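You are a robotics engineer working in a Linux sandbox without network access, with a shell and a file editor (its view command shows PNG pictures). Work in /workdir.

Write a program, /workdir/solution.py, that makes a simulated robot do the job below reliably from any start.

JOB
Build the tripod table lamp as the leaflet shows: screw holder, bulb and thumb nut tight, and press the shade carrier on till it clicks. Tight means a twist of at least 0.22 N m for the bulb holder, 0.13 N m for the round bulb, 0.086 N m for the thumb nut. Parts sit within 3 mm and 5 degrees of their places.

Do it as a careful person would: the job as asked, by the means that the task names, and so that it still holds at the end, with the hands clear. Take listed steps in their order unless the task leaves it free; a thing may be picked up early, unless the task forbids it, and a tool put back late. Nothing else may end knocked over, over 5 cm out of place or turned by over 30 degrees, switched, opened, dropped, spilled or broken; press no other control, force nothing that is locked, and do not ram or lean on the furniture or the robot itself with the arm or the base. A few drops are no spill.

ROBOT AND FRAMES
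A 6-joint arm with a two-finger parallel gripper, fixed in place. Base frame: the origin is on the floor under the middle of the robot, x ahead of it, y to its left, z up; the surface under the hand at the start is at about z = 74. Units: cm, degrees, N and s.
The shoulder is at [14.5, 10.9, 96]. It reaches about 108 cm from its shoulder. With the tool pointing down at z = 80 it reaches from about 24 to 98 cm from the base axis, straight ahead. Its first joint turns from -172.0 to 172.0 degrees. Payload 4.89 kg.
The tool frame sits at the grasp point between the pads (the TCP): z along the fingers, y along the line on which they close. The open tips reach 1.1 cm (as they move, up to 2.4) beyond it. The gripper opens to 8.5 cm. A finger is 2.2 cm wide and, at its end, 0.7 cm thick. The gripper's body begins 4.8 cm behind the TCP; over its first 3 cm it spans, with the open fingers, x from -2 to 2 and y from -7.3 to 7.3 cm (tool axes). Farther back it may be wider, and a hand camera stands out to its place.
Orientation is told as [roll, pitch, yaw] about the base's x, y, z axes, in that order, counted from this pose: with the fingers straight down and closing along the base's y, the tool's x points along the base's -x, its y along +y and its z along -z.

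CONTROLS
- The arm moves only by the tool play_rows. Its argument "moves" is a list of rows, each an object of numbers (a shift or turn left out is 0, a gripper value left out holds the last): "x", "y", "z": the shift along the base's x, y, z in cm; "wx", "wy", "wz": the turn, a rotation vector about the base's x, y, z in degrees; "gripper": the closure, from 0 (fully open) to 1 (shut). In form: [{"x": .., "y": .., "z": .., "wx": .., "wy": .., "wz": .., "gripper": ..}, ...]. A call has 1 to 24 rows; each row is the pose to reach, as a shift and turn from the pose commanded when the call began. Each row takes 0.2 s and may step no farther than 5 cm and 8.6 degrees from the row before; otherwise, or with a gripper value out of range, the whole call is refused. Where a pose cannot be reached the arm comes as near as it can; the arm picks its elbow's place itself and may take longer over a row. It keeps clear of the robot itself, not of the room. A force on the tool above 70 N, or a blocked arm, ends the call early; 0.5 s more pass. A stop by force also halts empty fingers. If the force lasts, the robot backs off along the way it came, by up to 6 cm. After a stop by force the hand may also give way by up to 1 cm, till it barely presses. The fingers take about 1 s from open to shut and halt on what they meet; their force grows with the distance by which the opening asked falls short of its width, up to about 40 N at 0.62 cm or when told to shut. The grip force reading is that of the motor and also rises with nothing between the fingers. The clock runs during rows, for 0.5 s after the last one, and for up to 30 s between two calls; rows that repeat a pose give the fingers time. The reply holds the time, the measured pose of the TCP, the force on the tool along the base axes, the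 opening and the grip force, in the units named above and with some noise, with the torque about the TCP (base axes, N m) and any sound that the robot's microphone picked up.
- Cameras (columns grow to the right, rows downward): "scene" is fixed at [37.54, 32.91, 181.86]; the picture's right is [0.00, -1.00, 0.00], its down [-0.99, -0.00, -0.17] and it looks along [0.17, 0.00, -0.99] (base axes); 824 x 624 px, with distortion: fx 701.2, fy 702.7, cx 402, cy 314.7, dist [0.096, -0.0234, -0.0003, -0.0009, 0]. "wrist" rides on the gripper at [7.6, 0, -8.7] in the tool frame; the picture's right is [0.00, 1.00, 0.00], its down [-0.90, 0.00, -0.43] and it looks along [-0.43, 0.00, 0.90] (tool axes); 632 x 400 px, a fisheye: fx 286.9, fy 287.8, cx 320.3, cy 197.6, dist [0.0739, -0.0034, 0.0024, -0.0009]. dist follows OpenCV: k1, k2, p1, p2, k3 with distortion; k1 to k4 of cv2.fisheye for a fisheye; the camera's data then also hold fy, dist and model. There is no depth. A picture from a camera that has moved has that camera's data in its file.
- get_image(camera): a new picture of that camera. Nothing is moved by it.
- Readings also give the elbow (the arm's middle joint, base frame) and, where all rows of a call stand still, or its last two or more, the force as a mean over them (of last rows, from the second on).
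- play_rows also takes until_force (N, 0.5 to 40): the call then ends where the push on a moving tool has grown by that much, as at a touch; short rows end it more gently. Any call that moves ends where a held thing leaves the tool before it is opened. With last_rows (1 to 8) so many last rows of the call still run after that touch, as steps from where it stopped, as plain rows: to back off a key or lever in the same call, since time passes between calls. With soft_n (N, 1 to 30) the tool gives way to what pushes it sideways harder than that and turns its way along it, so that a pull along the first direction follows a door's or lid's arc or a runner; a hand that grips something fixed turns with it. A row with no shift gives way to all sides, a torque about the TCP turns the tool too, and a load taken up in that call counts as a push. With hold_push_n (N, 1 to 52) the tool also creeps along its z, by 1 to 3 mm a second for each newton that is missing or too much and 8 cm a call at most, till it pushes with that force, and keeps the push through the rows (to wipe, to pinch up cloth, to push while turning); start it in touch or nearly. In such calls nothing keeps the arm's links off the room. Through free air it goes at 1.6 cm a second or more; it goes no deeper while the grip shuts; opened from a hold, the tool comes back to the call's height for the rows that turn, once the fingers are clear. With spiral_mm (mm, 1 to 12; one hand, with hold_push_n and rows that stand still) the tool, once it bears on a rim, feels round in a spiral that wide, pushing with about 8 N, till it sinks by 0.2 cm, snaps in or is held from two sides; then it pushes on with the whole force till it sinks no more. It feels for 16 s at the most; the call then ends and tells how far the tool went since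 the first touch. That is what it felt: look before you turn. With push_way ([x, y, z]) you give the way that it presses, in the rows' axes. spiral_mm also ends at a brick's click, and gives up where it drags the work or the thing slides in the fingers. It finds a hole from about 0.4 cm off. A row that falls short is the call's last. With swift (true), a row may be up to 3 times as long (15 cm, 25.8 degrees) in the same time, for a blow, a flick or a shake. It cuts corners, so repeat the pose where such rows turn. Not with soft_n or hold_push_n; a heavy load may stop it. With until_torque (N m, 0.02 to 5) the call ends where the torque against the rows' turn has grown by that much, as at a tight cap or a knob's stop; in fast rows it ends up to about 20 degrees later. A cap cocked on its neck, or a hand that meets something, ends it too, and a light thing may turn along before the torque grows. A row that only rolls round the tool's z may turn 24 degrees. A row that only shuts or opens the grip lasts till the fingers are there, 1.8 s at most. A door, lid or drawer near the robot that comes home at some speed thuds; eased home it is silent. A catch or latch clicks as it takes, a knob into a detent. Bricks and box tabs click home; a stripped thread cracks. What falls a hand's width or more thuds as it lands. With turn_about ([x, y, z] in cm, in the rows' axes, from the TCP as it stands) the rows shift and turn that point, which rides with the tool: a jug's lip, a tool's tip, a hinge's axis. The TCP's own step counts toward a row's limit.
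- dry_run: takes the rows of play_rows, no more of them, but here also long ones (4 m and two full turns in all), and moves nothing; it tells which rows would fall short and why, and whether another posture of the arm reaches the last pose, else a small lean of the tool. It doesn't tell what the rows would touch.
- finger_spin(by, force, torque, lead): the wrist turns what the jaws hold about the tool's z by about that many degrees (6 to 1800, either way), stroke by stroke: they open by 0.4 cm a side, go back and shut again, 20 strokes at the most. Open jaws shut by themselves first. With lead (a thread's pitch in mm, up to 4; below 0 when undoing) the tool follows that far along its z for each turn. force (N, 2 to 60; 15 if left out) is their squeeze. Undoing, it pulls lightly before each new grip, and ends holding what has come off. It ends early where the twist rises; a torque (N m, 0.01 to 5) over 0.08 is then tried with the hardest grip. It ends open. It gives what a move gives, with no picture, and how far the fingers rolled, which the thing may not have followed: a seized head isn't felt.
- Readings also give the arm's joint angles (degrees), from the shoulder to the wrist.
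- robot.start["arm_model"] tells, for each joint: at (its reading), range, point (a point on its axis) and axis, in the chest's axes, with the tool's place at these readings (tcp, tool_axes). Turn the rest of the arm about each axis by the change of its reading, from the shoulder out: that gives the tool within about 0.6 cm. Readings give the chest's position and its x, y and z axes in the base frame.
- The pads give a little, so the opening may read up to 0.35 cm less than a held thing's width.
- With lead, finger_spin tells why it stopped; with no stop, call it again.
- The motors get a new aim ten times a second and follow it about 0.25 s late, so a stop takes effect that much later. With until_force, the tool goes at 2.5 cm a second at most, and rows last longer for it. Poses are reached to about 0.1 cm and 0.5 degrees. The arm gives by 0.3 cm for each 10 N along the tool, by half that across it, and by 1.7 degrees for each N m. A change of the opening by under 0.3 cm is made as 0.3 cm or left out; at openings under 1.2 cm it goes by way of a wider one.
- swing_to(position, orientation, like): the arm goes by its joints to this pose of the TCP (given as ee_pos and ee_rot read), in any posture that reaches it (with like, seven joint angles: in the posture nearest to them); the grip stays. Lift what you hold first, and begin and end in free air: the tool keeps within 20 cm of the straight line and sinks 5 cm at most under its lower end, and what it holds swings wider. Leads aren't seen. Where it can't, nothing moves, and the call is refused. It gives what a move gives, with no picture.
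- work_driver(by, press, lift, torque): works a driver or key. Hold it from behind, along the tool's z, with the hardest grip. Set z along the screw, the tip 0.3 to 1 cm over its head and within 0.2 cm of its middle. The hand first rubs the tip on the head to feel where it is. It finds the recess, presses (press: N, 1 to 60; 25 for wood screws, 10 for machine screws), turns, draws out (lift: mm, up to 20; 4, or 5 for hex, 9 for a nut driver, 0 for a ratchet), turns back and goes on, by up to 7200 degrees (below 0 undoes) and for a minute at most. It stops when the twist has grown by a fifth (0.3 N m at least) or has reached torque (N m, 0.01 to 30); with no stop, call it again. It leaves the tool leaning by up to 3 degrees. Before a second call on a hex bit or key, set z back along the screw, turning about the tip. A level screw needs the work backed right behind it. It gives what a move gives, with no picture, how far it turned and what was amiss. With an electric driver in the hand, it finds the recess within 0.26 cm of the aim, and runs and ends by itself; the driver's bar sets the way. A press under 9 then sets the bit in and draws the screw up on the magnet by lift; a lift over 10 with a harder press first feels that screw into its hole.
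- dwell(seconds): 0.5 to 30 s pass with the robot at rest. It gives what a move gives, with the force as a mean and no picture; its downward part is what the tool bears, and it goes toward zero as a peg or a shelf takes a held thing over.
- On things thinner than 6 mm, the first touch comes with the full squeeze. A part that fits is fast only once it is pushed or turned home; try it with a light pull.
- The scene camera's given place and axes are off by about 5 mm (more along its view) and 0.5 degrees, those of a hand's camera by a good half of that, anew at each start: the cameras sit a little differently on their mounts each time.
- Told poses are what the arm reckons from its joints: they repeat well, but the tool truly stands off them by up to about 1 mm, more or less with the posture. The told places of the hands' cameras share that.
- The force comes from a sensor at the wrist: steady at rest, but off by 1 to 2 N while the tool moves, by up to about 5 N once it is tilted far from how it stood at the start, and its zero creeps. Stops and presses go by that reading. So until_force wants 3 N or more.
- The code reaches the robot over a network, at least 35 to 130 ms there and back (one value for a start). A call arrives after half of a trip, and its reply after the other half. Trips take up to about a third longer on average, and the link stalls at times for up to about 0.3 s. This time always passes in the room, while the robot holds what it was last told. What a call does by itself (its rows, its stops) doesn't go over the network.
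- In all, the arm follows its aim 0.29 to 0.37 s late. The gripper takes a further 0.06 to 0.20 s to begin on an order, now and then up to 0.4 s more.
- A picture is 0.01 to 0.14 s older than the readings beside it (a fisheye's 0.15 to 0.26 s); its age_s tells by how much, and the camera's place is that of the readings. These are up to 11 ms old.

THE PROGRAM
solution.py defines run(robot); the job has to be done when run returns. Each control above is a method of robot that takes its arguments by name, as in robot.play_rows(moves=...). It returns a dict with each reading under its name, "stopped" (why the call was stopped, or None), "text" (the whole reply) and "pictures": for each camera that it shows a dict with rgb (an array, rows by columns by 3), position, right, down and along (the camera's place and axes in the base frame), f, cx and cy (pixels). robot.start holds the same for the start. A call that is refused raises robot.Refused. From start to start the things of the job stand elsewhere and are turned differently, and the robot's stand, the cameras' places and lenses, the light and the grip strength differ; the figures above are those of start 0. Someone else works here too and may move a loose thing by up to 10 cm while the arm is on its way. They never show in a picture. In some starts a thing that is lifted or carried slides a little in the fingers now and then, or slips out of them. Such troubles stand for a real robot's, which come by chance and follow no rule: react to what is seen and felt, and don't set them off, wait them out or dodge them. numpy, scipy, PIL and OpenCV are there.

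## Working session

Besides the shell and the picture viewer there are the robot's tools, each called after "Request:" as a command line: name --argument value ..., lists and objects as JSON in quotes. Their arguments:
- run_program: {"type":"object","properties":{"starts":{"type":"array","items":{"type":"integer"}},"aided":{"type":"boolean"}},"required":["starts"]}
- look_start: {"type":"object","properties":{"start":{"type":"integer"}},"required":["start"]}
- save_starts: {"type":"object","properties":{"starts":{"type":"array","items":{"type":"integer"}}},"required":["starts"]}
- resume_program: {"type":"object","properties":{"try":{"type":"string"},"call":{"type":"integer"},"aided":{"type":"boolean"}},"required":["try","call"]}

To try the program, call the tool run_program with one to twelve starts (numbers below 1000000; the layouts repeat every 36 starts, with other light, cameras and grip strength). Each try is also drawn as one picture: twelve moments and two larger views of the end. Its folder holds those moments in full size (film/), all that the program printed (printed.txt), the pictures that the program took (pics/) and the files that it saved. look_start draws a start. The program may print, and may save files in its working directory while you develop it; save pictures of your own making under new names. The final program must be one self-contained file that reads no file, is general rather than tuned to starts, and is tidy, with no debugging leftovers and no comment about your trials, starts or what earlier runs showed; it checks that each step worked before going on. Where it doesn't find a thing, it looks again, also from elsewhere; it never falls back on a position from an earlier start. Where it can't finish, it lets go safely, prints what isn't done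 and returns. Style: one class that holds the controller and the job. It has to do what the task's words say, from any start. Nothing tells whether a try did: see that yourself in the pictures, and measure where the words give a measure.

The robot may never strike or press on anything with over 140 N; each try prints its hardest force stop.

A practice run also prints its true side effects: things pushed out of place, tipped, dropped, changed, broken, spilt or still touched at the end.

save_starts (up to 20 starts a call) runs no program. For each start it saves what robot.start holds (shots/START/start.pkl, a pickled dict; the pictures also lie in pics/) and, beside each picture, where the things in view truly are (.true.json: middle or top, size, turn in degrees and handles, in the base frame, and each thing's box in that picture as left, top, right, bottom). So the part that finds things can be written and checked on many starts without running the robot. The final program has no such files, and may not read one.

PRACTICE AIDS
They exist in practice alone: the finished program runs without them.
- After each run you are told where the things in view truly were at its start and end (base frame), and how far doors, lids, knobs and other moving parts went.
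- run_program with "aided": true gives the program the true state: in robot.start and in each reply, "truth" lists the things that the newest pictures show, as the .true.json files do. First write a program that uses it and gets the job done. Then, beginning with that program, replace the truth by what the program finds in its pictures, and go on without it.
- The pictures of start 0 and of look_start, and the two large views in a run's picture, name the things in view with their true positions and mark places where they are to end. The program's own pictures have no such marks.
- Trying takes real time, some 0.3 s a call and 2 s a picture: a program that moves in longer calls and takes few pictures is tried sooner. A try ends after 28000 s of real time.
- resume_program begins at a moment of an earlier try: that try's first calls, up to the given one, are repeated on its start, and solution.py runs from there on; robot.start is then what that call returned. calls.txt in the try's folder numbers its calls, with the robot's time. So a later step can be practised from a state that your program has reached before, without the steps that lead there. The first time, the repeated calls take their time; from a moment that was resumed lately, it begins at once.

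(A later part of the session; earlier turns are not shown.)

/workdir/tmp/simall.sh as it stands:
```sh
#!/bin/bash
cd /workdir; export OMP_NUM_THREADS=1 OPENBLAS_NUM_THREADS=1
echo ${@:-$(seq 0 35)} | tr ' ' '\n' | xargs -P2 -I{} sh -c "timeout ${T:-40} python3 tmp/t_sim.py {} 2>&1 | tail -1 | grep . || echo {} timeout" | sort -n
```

```bash
cd /workdir && time T=120 tmp/simall.sh | cut -c1-150
```

```text
0 OK 12s 1231 rows foot 2/-60; relay nut 5 t0; foot 9/0
1 OK 11s 1355 rows foot 0/-120; relay nut 16 t0; foot 28/0
2 OK 8s 1113 rows foot 0/-60; foot 0/-100
3 OK 21s 1299 rows foot 0/20; foot 0/-120; foot 22/0; (13s)
4 OK 6s 1126 rows foot 0/-20; foot 0/-60
5 OK 11s 1256 rows foot 0/-120; foot 6/0
6 OK 17s 1196 rows foot 2/0; foot 9/0
7 OK 12s 1359 rows foot 0/-120; relay carrier 8 t101; foot 28/0^
8 OK 10s 1146 rows foot 0/-40; foot 0/-120
9 OK 12s 1339 rows foot 1/-40; foot 0/-120; foot 27/0
10 OK 15s 1294 rows foot 0/-40; foot 0/-120; foot 2/0
11 OK 13s 1383 rows foot 0/-60; foot 0/-20; foot 0/-120; relay bulb 13 t72; foot 8/0
12 OK 12s 1342 rows foot 2/-40; foot 0/-120; foot 2/0
13 OK 17s 1146 rows foot 9/0
14 OK 12s 1271 rows foot 0/20; foot 2/-120; foot 9/0
15 OK 13s 1227 rows foot 0/-20; foot 0/40; relay holder 9 t0; foot 7/0
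16 OK 11s 1176 rows foot 0/-40; foot 0/-120; foot 4/0
17 OK 22s 1258 rows foot 0/40; foot 0/-100; foot 6/0; (14s)
18 OK 10s 1179 rows foot 2/-40; foot 0/-120
19 OK 9s 1173 rows foot 0/-40; foot 0/-40
20 OK 15s 1187 rows foot 0/-40; foot 28/0^
21 OK 11s 1063 rows foot 0/-140
22 OK 17s 1390 rows foot 0/20; relay leg 14 t90; foot 0/-120; relay holder 20 t0; relay nut 22 t0; foot 29/0
23 OK 18s 1344 rows foot 0/-120; relay bulb 18 t74; foot 16/0; (12s)
24 OK 16s 1341 rows foot 0/40; foot 2/-120; relay bulb 26 t72; foot 21/0
25 OK 20s 1342 rows foot 0/60; foot 3/20; relay shade 29 t0; relay nut 15 t0; foot 12/0
26 OK 18s 1208 rows foot 0/20; foot 0/-60; relay holder 8 t0; foot 23/0
27 OK 14s 1251 rows foot 0/-40; foot 0/-120; foot 26/0^
28 OK 8s 1153 rows foot 0/-40
29 OK 13s 1227 rows foot 0/-20; foot 0/-120; foot 5/0
30 OK 10s 1351 rows foot 0/-20; relay leg 0 t90; foot 0/60; relay nut 9 t0
31 OK 14s 1294 rows foot 0/20; foot 0/-120; foot 14/0
32 OK 9s 1224 rows foot 0/20; foot 1/-60; relay bulb 0 t74
33 OK 17s 1430 rows foot 0/-40; foot 0/-120; relay carrier 26 t101; foot 41/0^
34 OK 10s 1090 rows foot 0/60; foot 4/-120
35 OK 15s 1123 rows foot 0/-60; foot 4/0
real	4m16.464s
user	8m14.587s
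sys	0m2.862s
```

Request:
run_program --starts '[169,170,171,172,173,174,175,176]' --aided false

```text
start 169: the program ran to its end; ended at 2025 s after 971 calls; force stops 0; side effects: none; picture: runs/083_start169/film.png
truly, at the start (base frame, cm): lamp foot middle [16.8, 63.4, 82.1], turned -5.0 degrees; lamp leg middle [45.7, 64.8, 74.7], turned -48.0 degrees; lamp leg middle [54.9, 63.0, 74.7], turned -44.0 degrees; lamp leg middle [63.4, 53.6, 74.7], turned -61.0 degrees; lamp hub middle [44.9, 76.2, 75.0], turned -177.0 degrees; drum shade middle [21.9, 99.6, 79.3], turned -48.0 degrees; bulb holder middle [36.0, 33.5, 75.8], turned 5.0 degrees; round bulb middle [38.0, 55.1, 75.5], turned 128.0 degrees; shade carrier middle [36.9, 71.8, 75.8], turned -136.0 degrees; thumb nut middle [34.2, 87.4, 75.2], turned -50.0 degrees; block letter middle [53.4, 35.7, 77.4], turned -45.0 degrees; bulb stand middle [49.9, 43.5, 75.0], turned -45.0 degrees; block letter middle [59.8, 42.1, 77.4], turned -45.0 degrees; block letter middle [59.0, 30.1, 77.4], turned -45.0 degrees; block letter middle [65.4, 36.4, 77.4], turned -45.0 degrees; block letter middle [64.7, 24.4, 77.4], turned -45.0 degrees
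truly, at the end (base frame, cm): lamp foot middle [22.1, 64.1, 82.1], turned 80.0 degrees; lamp leg middle [20.9, 67.2, 81.6], turned -70.0 degrees; lamp leg middle [19.8, 61.5, 81.6], turned 53.0 degrees; lamp leg middle [25.4, 63.5, 81.6], turned 170.0 degrees; lamp hub middle [22.2, 64.0, 88.0], turned 166.0 degrees; drum shade middle [22.0, 64.1, 95.2], turned -159.0 degrees; bulb holder middle [22.1, 64.1, 90.8], turned -14.0 degrees; round bulb middle [22.1, 64.1, 94.4], turned 178.0 degrees; shade carrier middle [22.1, 64.1, 95.4], turned 142.0 degrees; thumb nut middle [22.1, 64.1, 101.7], turned 178.0 degrees
Trouble: the foot isn't where it was seen.
Trouble: the carrier doesn't lie as it seemed.
The lamp is built.

start 170: the program ran to its end; ended at 1835 s after 819 calls; force stops 0; side effects: none; picture: runs/083_start170/film.png
truly, at the start (base frame, cm): lamp foot middle [62.0, 23.5, 82.1], turned -90.0 degrees; lamp leg middle [66.6, 9.7, 74.7], turned -101.0 degrees; lamp leg middle [72.4, 0.5, 74.7], turned -82.0 degrees; lamp leg middle [70.3, -8.6, 74.7], turned -77.0 degrees; lamp hub middle [48.2, 11.3, 75.0], turned -107.0 degrees; drum shade middle [66.2, 50.5, 79.3], turned 77.0 degrees; bulb holder middle [35.6, 13.9, 75.8], turned -84.0 degrees; round bulb middle [55.1, -0.2, 75.5], turned 5.0 degrees; shade carrier middle [74.9, 30.2, 75.8], turned 93.0 degrees; thumb nut middle [67.1, 33.4, 75.2], turned 32.0 degrees; bulb stand middle [56.0, -9.5, 75.0], turned -90.0 degrees; block letter middle [53.0, -17.5, 77.4], turned -90.0 degrees; block letter middle [62.0, -17.5, 77.4], turned -90.0 degrees; lamp leaflet middle [91.9, 17.5, 87.3], turned -90.0 degrees
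truly, at the end (base frame, cm): lamp foot middle [44.1, 38.1, 82.1], turned -131.0 degrees; lamp leg middle [43.5, 34.8, 81.6], turned -99.0 degrees; lamp leg middle [41.6, 40.3, 81.6], turned -41.0 degrees; lamp leg middle [47.3, 39.2, 81.6], turned 19.0 degrees; lamp hub middle [44.2, 38.2, 88.0], turned -90.0 degrees; drum shade middle [44.1, 38.1, 95.3], turned -12.0 degrees; bulb holder middle [44.1, 38.1, 90.8], turned -89.0 degrees; round bulb middle [44.1, 38.1, 94.4], turned -144.0 degrees; shade carrier middle [44.1, 38.1, 95.4], turned -11.0 degrees; thumb nut middle [44.1, 38.1, 101.8], turned -110.0 degrees
Trouble: the foot isn't where it was seen.
The lamp is built.

start 171: the program ran to its end; ended at 1724 s after 752 calls; force stops 0; side effects: none; picture: runs/083_start171/film.png
truly, at the start (base frame, cm): lamp foot middle [29.1, 72.1, 82.1], turned 82.0 degrees; lamp leg middle [48.3, 65.6, 74.7], turned -47.0 degrees; lamp leg middle [51.9, 58.4, 74.7], turned -42.0 degrees; lamp leg middle [60.1, 54.3, 74.7], turned -53.0 degrees; lamp hub middle [39.0, 56.9, 75.0], turned 58.0 degrees; drum shade middle [17.9, 96.5, 79.3], turned 169.0 degrees; bulb holder middle [36.8, 27.4, 75.8], turned -74.0 degrees; round bulb middle [27.7, 48.5, 75.5], turned -103.0 degrees; shade carrier middle [14.4, 56.6, 75.8], turned -40.0 degrees; thumb nut middle [8.0, 75.7, 75.2], turned -90.0 degrees; block letter middle [64.7, 24.4, 77.4], turned -45.0 degrees; block letter middle [59.0, 30.1, 77.4], turned -45.0 degrees; block letter middle [53.4, 35.7, 77.4], turned -45.0 degrees; block letter middle [65.4, 36.4, 77.4], turned -45.0 degrees; block letter middle [71.1, 30.8, 77.4], turned -45.0 degrees; block letter middle [59.8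, 42.1, 77.4], turned -45.0 degrees
truly, at the end (base frame, cm): lamp foot middle [28.0, 46.0, 82.1], turned -77.0 degrees; lamp leg middle [29.0, 49.2, 81.6], turned -105.0 degrees; lamp leg middle [30.3, 43.5, 81.6], turned -47.0 degrees; lamp leg middle [24.7, 45.2, 81.6], turned -167.0 degrees; lamp hub middle [28.0, 45.9, 88.0], turned 82.0 degrees; drum shade middle [28.0, 46.0, 95.3], turned 44.0 degrees; bulb holder middle [28.0, 46.0, 90.8], turned -88.0 degrees; round bulb middle [28.0, 46.0, 94.4], turned 142.0 degrees; shade carrier middle [28.0, 45.9, 95.4], turned -134.0 degrees; thumb nut middle [28.0, 45.9, 101.8], turned 86.0 degrees; bulb stand middle [49.7, 43.5, 75.0], turned -45.0 degrees; block letter middle [53.4, 35.7, 77.4], turned -45.0 degrees
The lamp is built.

start 172: the program ran to its end; ended at 2029 s after 906 calls; force stops 0; side effects: none; picture: runs/083_start172/film.png
truly, at the start (base frame, cm): lamp foot middle [37.8, 56.9, 82.1], turned -45.0 degrees; lamp leg middle [50.9, 50.8, 74.7], turned -28.0 degrees; lamp leg middle [62.4, 48.4, 74.7], turned -42.0 degrees; lamp leg middle [70.1, 43.9, 74.7], turned -42.0 degrees; lamp hub middle [45.6, 68.4, 75.0], turned -166.0 degrees; drum shade middle [30.7, 90.3, 79.3], turned -48.0 degrees; bulb holder middle [21.5, 51.2, 75.8], turned -114.0 degrees; round bulb middle [28.9, 45.8, 75.5], turned 158.0 degrees; shade carrier middle [26.0, 62.5, 76.7], turned 61.0 degrees; thumb nut middle [5.5, 57.2, 75.2], turned 22.0 degrees
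truly, at the end (base frame, cm): lamp foot middle [37.9, 56.9, 82.1], turned -81.0 degrees; lamp leg middle [39.1, 60.1, 81.6], turned 69.0 degrees; lamp leg middle [34.6, 56.5, 81.6], turned 11.0 degrees; lamp leg middle [40.0, 54.3, 81.6], turned 129.0 degrees; lamp hub middle [38.0, 56.9, 88.0], turned -147.0 degrees; drum shade middle [37.9, 57.0, 95.2], turned 161.0 degrees; bulb holder middle [37.9, 56.9, 90.8], turned -178.0 degrees; round bulb middle [37.9, 56.9, 94.4], turned -147.0 degrees; shade carrier middle [37.9, 56.9, 95.4], turned 40.0 degrees; thumb nut middle [37.9, 57.0, 101.7], turned -167.0 degrees
Trouble: the carrier isn't where it was.
Trouble: the shade slipped out of the fingers.
The lamp is built.

start 173: the program ran to its end; ended at 1916 s after 828 calls; force stops 0; side effects: none; picture: runs/083_start173/film.png
truly, at the start (base frame, cm): lamp foot middle [30.5, 69.2, 82.1], turned -62.0 degrees; lamp leg middle [45.9, 63.4, 74.7], turned -41.0 degrees; lamp leg middle [50.2, 57.3, 74.7], turned -45.0 degrees; lamp leg middle [54.9, 49.6, 74.7], turned -31.0 degrees; lamp hub middle [18.5, 53.2, 75.0], turned 17.0 degrees; drum shade middle [15.4, 86.7, 79.3], turned 52.0 degrees; bulb holder middle [29.3, 49.5, 75.8], turned -40.0 degrees; round bulb middle [37.5, 31.4, 75.5], turned -114.0 degrees; shade carrier middle [1.3, 59.8, 75.8], turned 27.0 degrees; thumb nut middle [9.7, 72.5, 75.2], turned 41.0 degrees; bulb stand middle [46.3, 40.0, 75.0], turned -45.0 degrees; block letter middle [49.9, 32.2, 77.4], turned -45.0 degrees; block letter middle [56.2, 38.5, 77.4], turned -45.0 degrees; block letter middle [55.5, 26.5, 77.4], turned -45.0 degrees; block letter middle [61.9, 32.9, 77.4], turned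 -45.0 degrees; block letter middle [61.2, 20.9, 77.4], turned -45.0 degrees
truly, at the end (base frame, cm): lamp foot middle [36.0, 70.1, 82.1], turned 158.0 degrees; lamp leg middle [32.6, 69.7, 81.6], turned 8.0 degrees; lamp leg middle [38.1, 67.4, 81.6], turned -51.0 degrees; lamp hub middle [35.9, 70.0, 88.0], turned 20.0 degrees; drum shade middle [36.0, 70.1, 95.3], turned -81.0 degrees; bulb holder middle [36.0, 70.1, 90.8], turned -100.0 degrees; round bulb middle [36.0, 70.1, 94.4], turned 126.0 degrees; shade carrier middle [36.0, 70.1, 95.4], turned 39.0 degrees; thumb nut middle [36.0, 70.1, 101.7], turned -152.0 degrees; bulb stand middle [46.2, 39.9, 75.0], turned -45.0 degrees; block letter middle [49.9, 32.2, 77.4], turned -45.0 degrees
Trouble: the leg isn't between the fingers.
The lamp is built.

start 174: the program ran to its end; ended at 3064 s after 1342 calls; force stops 0; side effects: none; picture: runs/083_start174/film.png
truly, at the start (base frame, cm): lamp foot middle [40.0, 51.5, 82.1], turned 16.0 degrees; lamp leg middle [55.5, 66.1, 74.7], turned -45.0 degrees; lamp leg middle [62.2, 62.5, 74.7], turned -45.0 degrees; lamp leg middle [71.3, 57.3, 74.7], turned -48.0 degrees; lamp hub middle [52.5, 74.5, 75.0], turned -34.0 degrees; drum shade middle [31.8, 87.8, 79.3], turned 37.0 degrees; bulb holder middle [42.6, 72.4, 75.8], turned 114.0 degrees; round bulb middle [61.1, 47.6, 75.5], turned -134.0 degrees; shade carrier middle [18.8, 68.1, 75.8], turned 78.0 degrees; thumb nut middle [2.2, 85.1, 75.2], turned 115.0 degrees
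truly, at the end (base frame, cm): lamp foot middle [40.0, 51.7, 82.1], turned 51.0 degrees; lamp leg middle [36.9, 50.5, 81.6], turned -159.0 degrees; lamp leg middle [40.6, 55.0, 81.6], turned -99.0 degrees; lamp leg middle [42.7, 49.5, 81.6], turned 142.0 degrees; lamp hub middle [40.0, 51.7, 88.0], turned -59.0 degrees; drum shade middle [40.1, 51.7, 95.3], turned 51.0 degrees; bulb holder middle [40.0, 51.7, 90.8], turned 57.0 degrees; round bulb middle [40.0, 51.7, 94.4], turned -121.0 degrees; shade carrier middle [40.1, 51.7, 95.4], turned 111.0 degrees; thumb nut middle [-11.0, 72.3, 75.3], turned -70.0 degrees
Trouble: the hub slipped out of the fingers.
Trouble: the nut slipped out of the fingers.
Trouble: the nut can't be reached.
Trouble: the nut can't be reached.
Trouble: the nut can't be reached.
Trouble: the nut can't be reached.
Trouble: the nut can't be reached.
Trouble: the nut can't be reached.
Trouble: the nut can't be reached.
Trouble: the nut can't be reached.
Trouble: the nut can't be reached.
Trouble: the nut can't be reached.
Trouble: the nut can't be reached.
Not done: nut.

start 175: the program ran to its end; ended at 1816 s after 855 calls; force stops 0; side effects: none; picture: runs/083_start175/film.png
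truly, at the start (base frame, cm): lamp foot middle [34.4, 65.7, 82.1], turned 131.0 degrees; lamp leg middle [57.1, 60.7, 74.7], turned -44.0 degrees; lamp leg middle [60.8, 53.7, 74.7], turned -45.0 degrees; lamp leg middle [71.5, 48.9, 74.7], turned -37.0 degrees; lamp hub middle [41.9, 53.0, 75.0], turned -112.0 degrees; drum shade middle [29.6, 93.1, 79.3], turned -44.0 degrees; bulb holder middle [32.8, 30.0, 75.8], turned -170.0 degrees; round bulb middle [28.3, 48.6, 75.5], turned 6.0 degrees; shade carrier middle [15.5, 69.5, 75.8], turned -76.0 degrees; thumb nut middle [43.3, 74.5, 75.2], turned -112.0 degrees; block letter middle [60.5, 28.6, 77.4], turned -45.0 degrees; bulb stand middle [56.9, 36.4, 75.0], turned -45.0 degrees; block letter middle [66.8, 35.0, 77.4], turned -45.0 degrees; block letter middle [66.1, 23.0, 77.4], turned -45.0 degrees; block letter middle [72.5, 29.3, 77.4], turned -45.0 degrees; block letter middle [71.8, 17.3, 77.4], turned -45.0 degrees
truly, at the end (base frame, cm): lamp foot middle [26.1, 54.1, 82.1], turned 39.0 degrees; lamp leg middle [28.1, 51.5, 81.6], turned 131.0 degrees; lamp leg middle [27.3, 57.3, 81.6], turned 69.0 degrees; lamp leg middle [22.7, 53.6, 81.6], turned 9.0 degrees; lamp hub middle [26.0, 54.2, 88.0], turned -91.0 degrees; drum shade middle [26.0, 54.2, 95.3], turned 160.0 degrees; bulb holder middle [26.0, 54.1, 90.8], turned 175.0 degrees; round bulb middle [26.0, 54.1, 94.4], turned 33.0 degrees; shade carrier middle [26.0, 54.1, 95.4], turned 161.0 degrees; thumb nut middle [26.0, 54.1, 101.8], turned 76.0 degrees
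The lamp is built.

start 176: the program ran to its end; ended at 1706 s after 777 calls; force stops 0; side effects: none; picture: runs/083_start176/film.png
truly, at the start (base frame, cm): lamp foot middle [67.0, 32.7, 82.1], turned -94.0 degrees; lamp leg middle [66.3, 19.2, 74.7], turned -98.0 degrees; lamp leg middle [70.7, 7.2, 74.7], turned -92.0 degrees; lamp leg middle [70.7, -2.0, 74.7], turned -100.0 degrees; lamp hub middle [53.3, 23.2, 75.0], turned 18.0 degrees; drum shade middle [75.3, 55.6, 79.3], turned -93.0 degrees; bulb holder middle [58.8, 3.4, 75.8], turned -168.0 degrees; round bulb middle [40.2, 13.0, 75.5], turned 11.0 degrees; shade carrier middle [35.8, 51.5, 75.8], turned -62.0 degrees; thumb nut middle [46.9, 39.4, 75.2], turned -53.0 degrees
truly, at the end (base frame, cm): lamp foot middle [66.2, 32.0, 82.1], turned -126.0 degrees; lamp leg middle [63.5, 34.0, 81.6], turned 144.0 degrees; lamp leg middle [65.8, 28.7, 81.6], turned 84.0 degrees; lamp hub middle [66.1, 32.0, 88.0], turned 16.0 degrees; drum shade middle [66.2, 32.1, 95.2], turned 115.0 degrees; bulb holder middle [66.2, 32.0, 90.8], turned 143.0 degrees; round bulb middle [66.2, 32.0, 94.4], turned -168.0 degrees; shade carrier middle [66.2, 32.0, 95.4], turned -4.0 degrees; thumb nut middle [66.2, 32.0, 101.7], turned 130.0 degrees
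The lamp is built.
```

View /workdir/runs/083_start174/film.png

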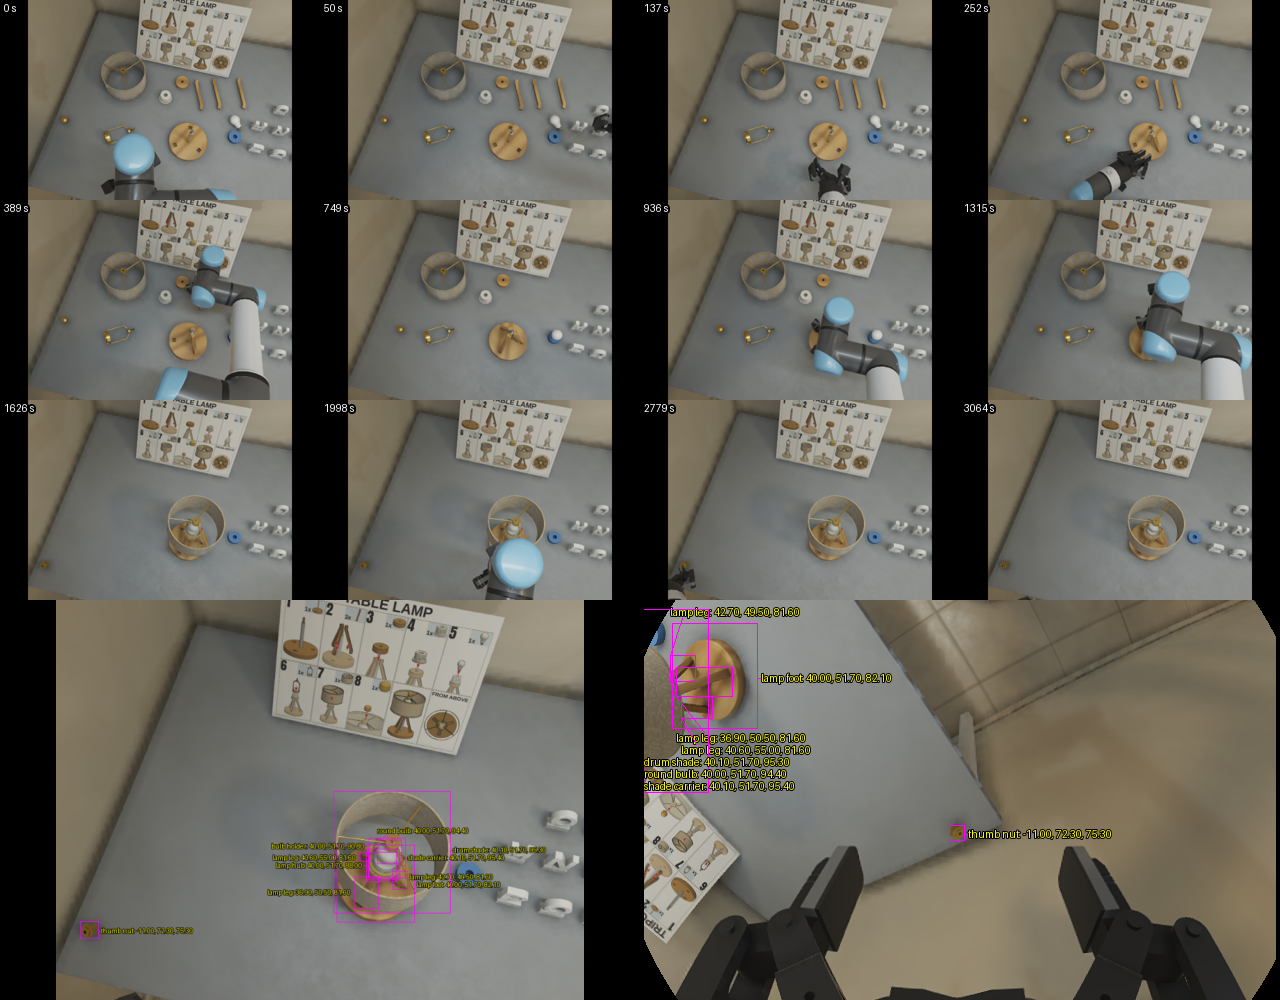

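```bash
cd /workdir && ls runs/083_start174 && ls runs/083_start174/pics | tail -20 && wc -l runs/083_start174/calls.txt && grep -n "" runs/083_start174/calls.txt | sed -n '1,3p' | cut -c1-200; cat src/f_job.py | wc -l
```

```text
calls.txt
film
film.png
pics
printed.txt
solution.py
964_wrist.json
964_wrist.png
967_wrist.json
967_wrist.png
971_wrist.json
971_wrist.png
974_wrist.json
974_wrist.png
978_wrist.json
978_wrist.png
981_wrist.json
981_wrist.png
986_wrist.json
986_wrist.png
992_wrist.json
992_wrist.png
995_wrist.json
995_wrist.png
998_wrist.json
998_wrist.png
1342 runs/083_start174/calls.txt
1:1 4.3 s play_rows
2:2 5.4 s dwell
3:3 5.5 s get_image
1088
```

```bash
cd /workdir && cat src/e_grasps.py
```

```text
# ---------------------------------------------------------------- grasps and seats

# Round parts: width between the pads, and how low on the part the finger tips go.
ROUND_GRIPS = {"foot": (0.98, 14.6), "hub": (5.7, 0.35), "holder": (4.46, 1.2), "bulb": (3.85, GLOBE_HEIGHT - 1.2),
               "shade": (2.36, 9.82), "nut": (2.66, 0.55)}

# The width and the height at which they are taken when they lie on the side, and when they stand on the head.
UPSET_GRIPS = {"hub": ((5.7, 1.0), (5.7, 1.0)), "holder": ((4.46, 2.1), (5.6, 0.2)), "nut": ((2.66, 1.15), (2.66, 1.0))}


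def seat_on(base, height, entry, looks, beside=0.0, travel=0.0):
    """How a part goes onto its base: its height there when set down, how far it enters, the heights above
    that at which to look, how far beside the hole to feel for the rim, and its way when screwed or pressed."""
    return SimpleNamespace(base=base, height=height, entry=entry, looks=looks, beside=beside, travel=travel)


SEATS = {"leg": seat_on("foot", SOCKET_FLOOR + LEG_HALF, 1.4, (4.4,), 1.2),
         "hub": seat_on("foot", 13.0, 2.0, (5.0,)),
         "holder": seat_on("hub", 2.4, 0.8, (3.0,), 0.9, 0.4),
         "bulb": seat_on("holder", 2.85, 0.7, (2.8,), 1.25, 0.8),
         "carrier": seat_on("holder", 1.3, 2.05, (9.0, 3.2), travel=0.9),
         "shade": seat_on("carrier", SADDLE_TOP - BOSS_BOTTOM, 2.0, (13.0, 4.0)),
         "nut": seat_on("shade", BOSS_TOP + 0.53, 0.27, (2.4,), 0.7, 0.53)}
STAND_SEAT = seat_on("stand", STAND_FLOOR, 1.6, (3.5,), 1.35)
SEAT_YAWS = {"carrier": range(30, 360, 60), "shade": range(60, 360, 120)}

# Shifts in cm along and across the hand camera's line of sight by which a part feels for its hole, in turn.
PROBES = sorted(((0.11 * i, 0.11 * j) for i in range(-3, 4) for j in range(-2, 3) if np.hypot(i, 1.5 * j) < 3.4),
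                key=lambda step: np.hypot(step[0], 1.5 * step[1]))
LEG_PROBES = ((-0.45, -0.3), (-1.05, -0.3), (0.15, -0.3), (-0.6, -0.7))
LEG_TILT = 21

# Screwed parts: the thread's pitch in mm, the twist in N m to which they are tightened, and how far in cm
# the hand bears down meanwhile, so that what lies beneath doesn't turn along.
THREADS = {"holder": (1.5, 0.33, 0.5), "bulb": (2.6, 0.2, 0.25), "nut": (0.85, 0.15, 0.45)}


def grasp(rot, tips, width, cost=0.0):
    """A hold on a part: the tool's pose in the part's frame, with the finger tips' middle at `tips`."""
    return dict(pose=frame(rot, tips - rot[:, 2] * finger_reach(width)), width=width, opening=width + 1.3, cost=cost)


def tool_axes(z, y):
    return np.column_stack([np.cross(y, z), y, z])


def round_grasps(kind, tilts):
    width, low = ROUND_GRIPS[kind]
    for tilt, azimuth in itertools.product(tilts, range(0, 360, 20)):
        rot = leaning(azimuth, tilt)
        inset = 1.1 - min(abs(tilt) / 40, 0.5)
        corner = Z * low - np.sign(tilt or 1) * inset * heading(azimuth)
        yield grasp(rot, corner - np.sign(tilt or 1) * 1.1 * rot[:, 0], width, abs(tilt) / 40)


def upset_grasps(thing, turning):
    """Holds across a round part that lies on its side or head; those for turning it over lean half the way."""
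    up, kind = thing["pose"][2, :3], thing["kind"]
    on_head = up[2] < -0.7
    width, height = UPSET_GRIPS[kind][int(on_head)]
    tilts = ((135, 128, 142) if on_head else (45, 52, 59, 38)) if turning else range(45, 181, 15)
    for tilt, azimuth, flip, past in itertools.product(tilts, range(0, 360, 20), (0, 180), (0.8, 0.45, 0.15)):
        rot = leaning(azimuth, tilt, flip)
        if rot[:, 2] @ up < -0.55 and abs(rot[:, 1] @ up) < 0.2:
            yield grasp(rot, Z * height + past * rot[:, 2], width,
                        1.8 - past + rot[:, 2] @ up + 3 * abs(rot[:, 1] @ up))


def wall_grasps(shade, turning):
    """Holds on either rim of a shade that lies on its side or head; those for turning it over lean half the way."""
    up = shade["pose"][2, :3]
    tilts = (45, -45, 58, -58, 32, -32) if turning else range(-60, 61, 20)
    rims = ((0.9, Z), (9.1, -Z))
    for (height, inward), azimuth, tilt, flip in itertools.product(rims, range(0, 360, 20), tilts, (1, -1)):
        y = heading(azimuth)
        z = turn(y, tilt) @ inward
        if z @ up < -0.45 and abs(y @ up) < 0.3:
            cost = abs(abs(tilt) - 45) / 30 if turning else 1 + z @ up
            yield dict(grasp(tool_axes(z, flip * y), 8.7 * y + Z * height + z, 0.4, cost + abs(y @ up)), opening=2.4)


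def leg_grasps(leg, final):
    """Holds on a lying leg's slanted middle; the final ones lean, to keep the hand off the rod once it stands."""
    middle = unit([LEG_OFFSET, 0, -LEG_KINK])
    up = max((side * face for face in (Y, np.cross(middle, Y)) for side in (1, -1)),
             key=lambda face: leg["pose"][2, :3] @ face)
    width = 2 * (LEG_WIDTH if up[1] else LEG_THICK)
    choices = [(50, 1.0, 0, 0), (56, 1.5, 0, 0.15), (60, 2.0, 0, 0.3)]
    if not final:
        choices = [(slope, offset + np.sign(slope - 90), 0, abs(slope - 90) / 40 + abs(offset) / 6)
                   for slope in (89, 75, 60, 45, 105, 120, 135) for offset in (0, 2, -2, 3.6, -3.6)]
        choices += [(slope, 0, roll, 2.5) for slope in (89, 70, 110) for roll in (16, -16)]
    ends = (np.sign(up[0]),) if final and not up[1] else (1, -1)
    for end, (slope, offset, roll, cost) in itertools.product(ends, choices):
        along = end * middle
        z = np.cos(np.radians(slope)) * along - np.sin(np.radians(slope)) * up
        rot = tool_axes(z, np.cross(up, along))
        rot = turn(along, roll) @ (rot if rot[:, 0] @ along > 0 else tool_axes(z, -rot[:, 1]))
        depth = 0.5 - abs(roll) / 30
        hold = grasp(rot, along * offset - depth * up + np.sign(90 - slope) * 1.1 * rot[:, 0], width, cost)
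        yield hold
        if not final:
            yield dict(hold, opening=width + 0.7, cost=cost + 0.8)


def lying_bulb_grasps(bulb, final):
    """Holds on the globe; the final ones lean towards the cap, so that the bulb can be stood up."""
    up = bulb["pose"][2, :3]
    across = unit(np.cross(up, Z))
    pitches = (28, 18, 38) if final else range(-50, 51, 10)
    rolls = (0,) if final else (0, 12, -12, 22, -22)
    for pitch, yaw, roll, flip in itertools.product(pitches, (0, 15, -15), rolls, (1, -1)):
        y = turn(up, yaw) @ across
        spin = turn(np.cross(y, up), roll)
        rot = spin @ tool_axes(turn(y, pitch) @ -up, flip * y)
        past = 1.1 - abs(roll) / 35 - max(abs(pitch) - 30, 0) / 80
        cost = abs(pitch - 28 * final) / 50 + abs(yaw) / 40 + abs(roll) / 20 + 0.3 * final * (rot[2, 0] > 0)
        hides_stand = final and pitch > 30 and rot[2, 0] > 0
        if not hides_stand:
            yield grasp(rot, Z * GLOBE_HEIGHT + past * rot[:, 2], ROUND_GRIPS["bulb"][0], cost)


def carrier_grasps(carrier, final):
    """Holds across both wires, or across the ring where the wires lie one above the other."""
    up = carrier["pose"][2, :3]
    roll = wrap(90 - bearing(up), 180)
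    if not lies(carrier):
        holds = [(X, 6.0, 1.0, 5.66, 0)]
    elif abs(roll) > 32:
        holds = [(unit(np.cross(up, Z)), 0.9, 1.0, 5.36, 0)]
    else:
        holds = [(heading(-share * roll), height, past + abs(share * roll) / 35, 5.28 * heading(share * roll)[0] + 0.38,
                  share + 1.1 - past)
                 for share, height in ((0, 4.5), (0, 3.5), (0.25, 3.3), (0.5, 3.3), (0.65, 2.6))
                 for past in (1.1, 0.85, 0.6)]
    slopes = (75, 65, 85, 55, 45) if final else range(45, 150, 10)
    for (y, height, past, width, cost), slope, side, flip in itertools.product(holds, slopes, (1, -1), (1, -1)):
        rot = tool_axes(turn(side * y, slope) @ -Z, flip * y)
        awkward = abs(slope - (75 if final else 100)) / 60 + 0.4 * final * (rot[2, 0] > 0)
        if rot[:, 2] @ up < -0.1:
            yield grasp(rot, Z * height + past * rot[:, 2], width, cost + awkward)


def wire_grasps(carrier):
    """Holds on one wire of a lying carrier, for which the hand needs little room and may lean well aside."""
    up = carrier["pose"][2, :3]
    for side, lean, slope, flip in itertools.product((1, -1), (0, 20, -20, 35, -35), (90, 65, 115), (1, -1)):
        y = turn(Z, lean) @ unit(np.cross(up, Z))
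        rot = tool_axes(turn(y, slope) @ Z, flip * y)
        yield grasp(rot, np.array([2.64 * side, 0, 4.5]) + 0.6 * rot[:, 2], 0.38, 2.5 + abs(lean) / 60)


def grasps(thing, final):
    """Holds by which a part can be fitted (final), or just carried to a better place."""
    kind = thing["kind"]
    if kind == "leg":
        return list(leg_grasps(thing, final))
    if kind == "carrier":
        return [*carrier_grasps(thing, final), *(wire_grasps(thing) if lies(thing) and not final else ())]
    if kind == "bulb" and lies(thing):
        return list(lying_bulb_grasps(thing, final))
    if upset(thing):
        return list((wall_grasps if kind == "shade" else upset_grasps)(thing, final))
    if not final:
        return list(round_grasps(kind, (0, 12, 24, 34, -24, -36, -48)))
    return list(round_grasps(kind, {"shade": (0, 8, 16, 24), "hub": (0, 10, 20)}.get(kind, (0,))))


def seat_poses(kind, seat, foot_yaw=0, taken=()):
    """Poses that a part may take on its base, in the base's frame, in which the foot is turned by `foot_yaw`.
    The shade is set true to the carrier, as both are later turned together."""
    if kind == "shade":
        foot_yaw -= wrap(foot_yaw + SEAT_YAWS["carrier"][0], 60)
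    if kind != "leg":
        return [frame(turn(Z, foot_yaw + yaw), Z * seat.height) for yaw in SEAT_YAWS.get(kind, range(0, 360, 20))]
    upright = [frame(turn(Z, a), heading(a) * (SOCKET_RADIUS - LEG_OFFSET) + Z * seat.height) for a in (0, 120, 240)]
    return [pose @ frame(turn(Y, flip)) for pose in upright for flip in (0, 180)
            if all(np.linalg.norm(pose[:3, 3] - spot) > 2 for spot in taken)]


def leading_corner(pose, hold):
    """The corner of an upright leg's lower end that is farthest from the hand and the rod, and the two ways to it."""
    ahead, outward = pose[:3, 1] * (1 if hold["pose"][1, 2] > -0.3 else -1), pose[:3, 0] * np.sign(pose[2, 2])
    return tip(part("leg", pose)) + LEG_THICK * ahead + LEG_WIDTH * outward, ahead, outward


def above(kind, place, hold, lift):
    """Tool pose that holds a part over its place; an upright leg is tilted over its leading corner."""
    tool = place @ hold["pose"]
    if kind == "leg" and abs(place[2, 2]) > 0.9:
        corner, ahead, outward = leading_corner(place, hold)
        tool = frame(turn(np.cross(Z, ahead + outward), LEG_TILT), corner) @ shifted(tool, -corner)
    return shifted(tool, lift * Z)


def way_off(pose, foot):
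    """Poses by which a shade comes up off the lamp, tilted, with the stem midway between two spokes, boss and wall."""
    gate = frame(pos=(-4.85, 0, 9.5))
    stem = apply(inverse(pose), [*foot[:2, 3], apply(pose, 9.5 * Z)[2]])
    gate = frame(turn(Z, 120 * round((bearing(stem) - 180) / 120))) @ gate
    rot, first = turn(Z, bearing((pose @ gate)[:3, 0])) @ turn(Y, 15), (pose @ gate)[2, 3] - foot[2, 3] + 0.8
    return [frame(rot, foot[:3, 3] + Z * height) @ inverse(gate) for height in np.linspace(max(first, 13.2), 42.5, 8)]


def standing_leg_grasps(leg):
    """Holds from above on the two faces of a leg that stands in its socket."""
    upright = turn(Y, 90 - 90 * np.sign(leg["pose"][2, 2]))
    return [dict(grasp(upright @ leaning(azimuth, 0), upright @ [-0.8, 0, 2.9], 2 * LEG_THICK), opening=3.8)
            for azimuth in (0, 180)]
```

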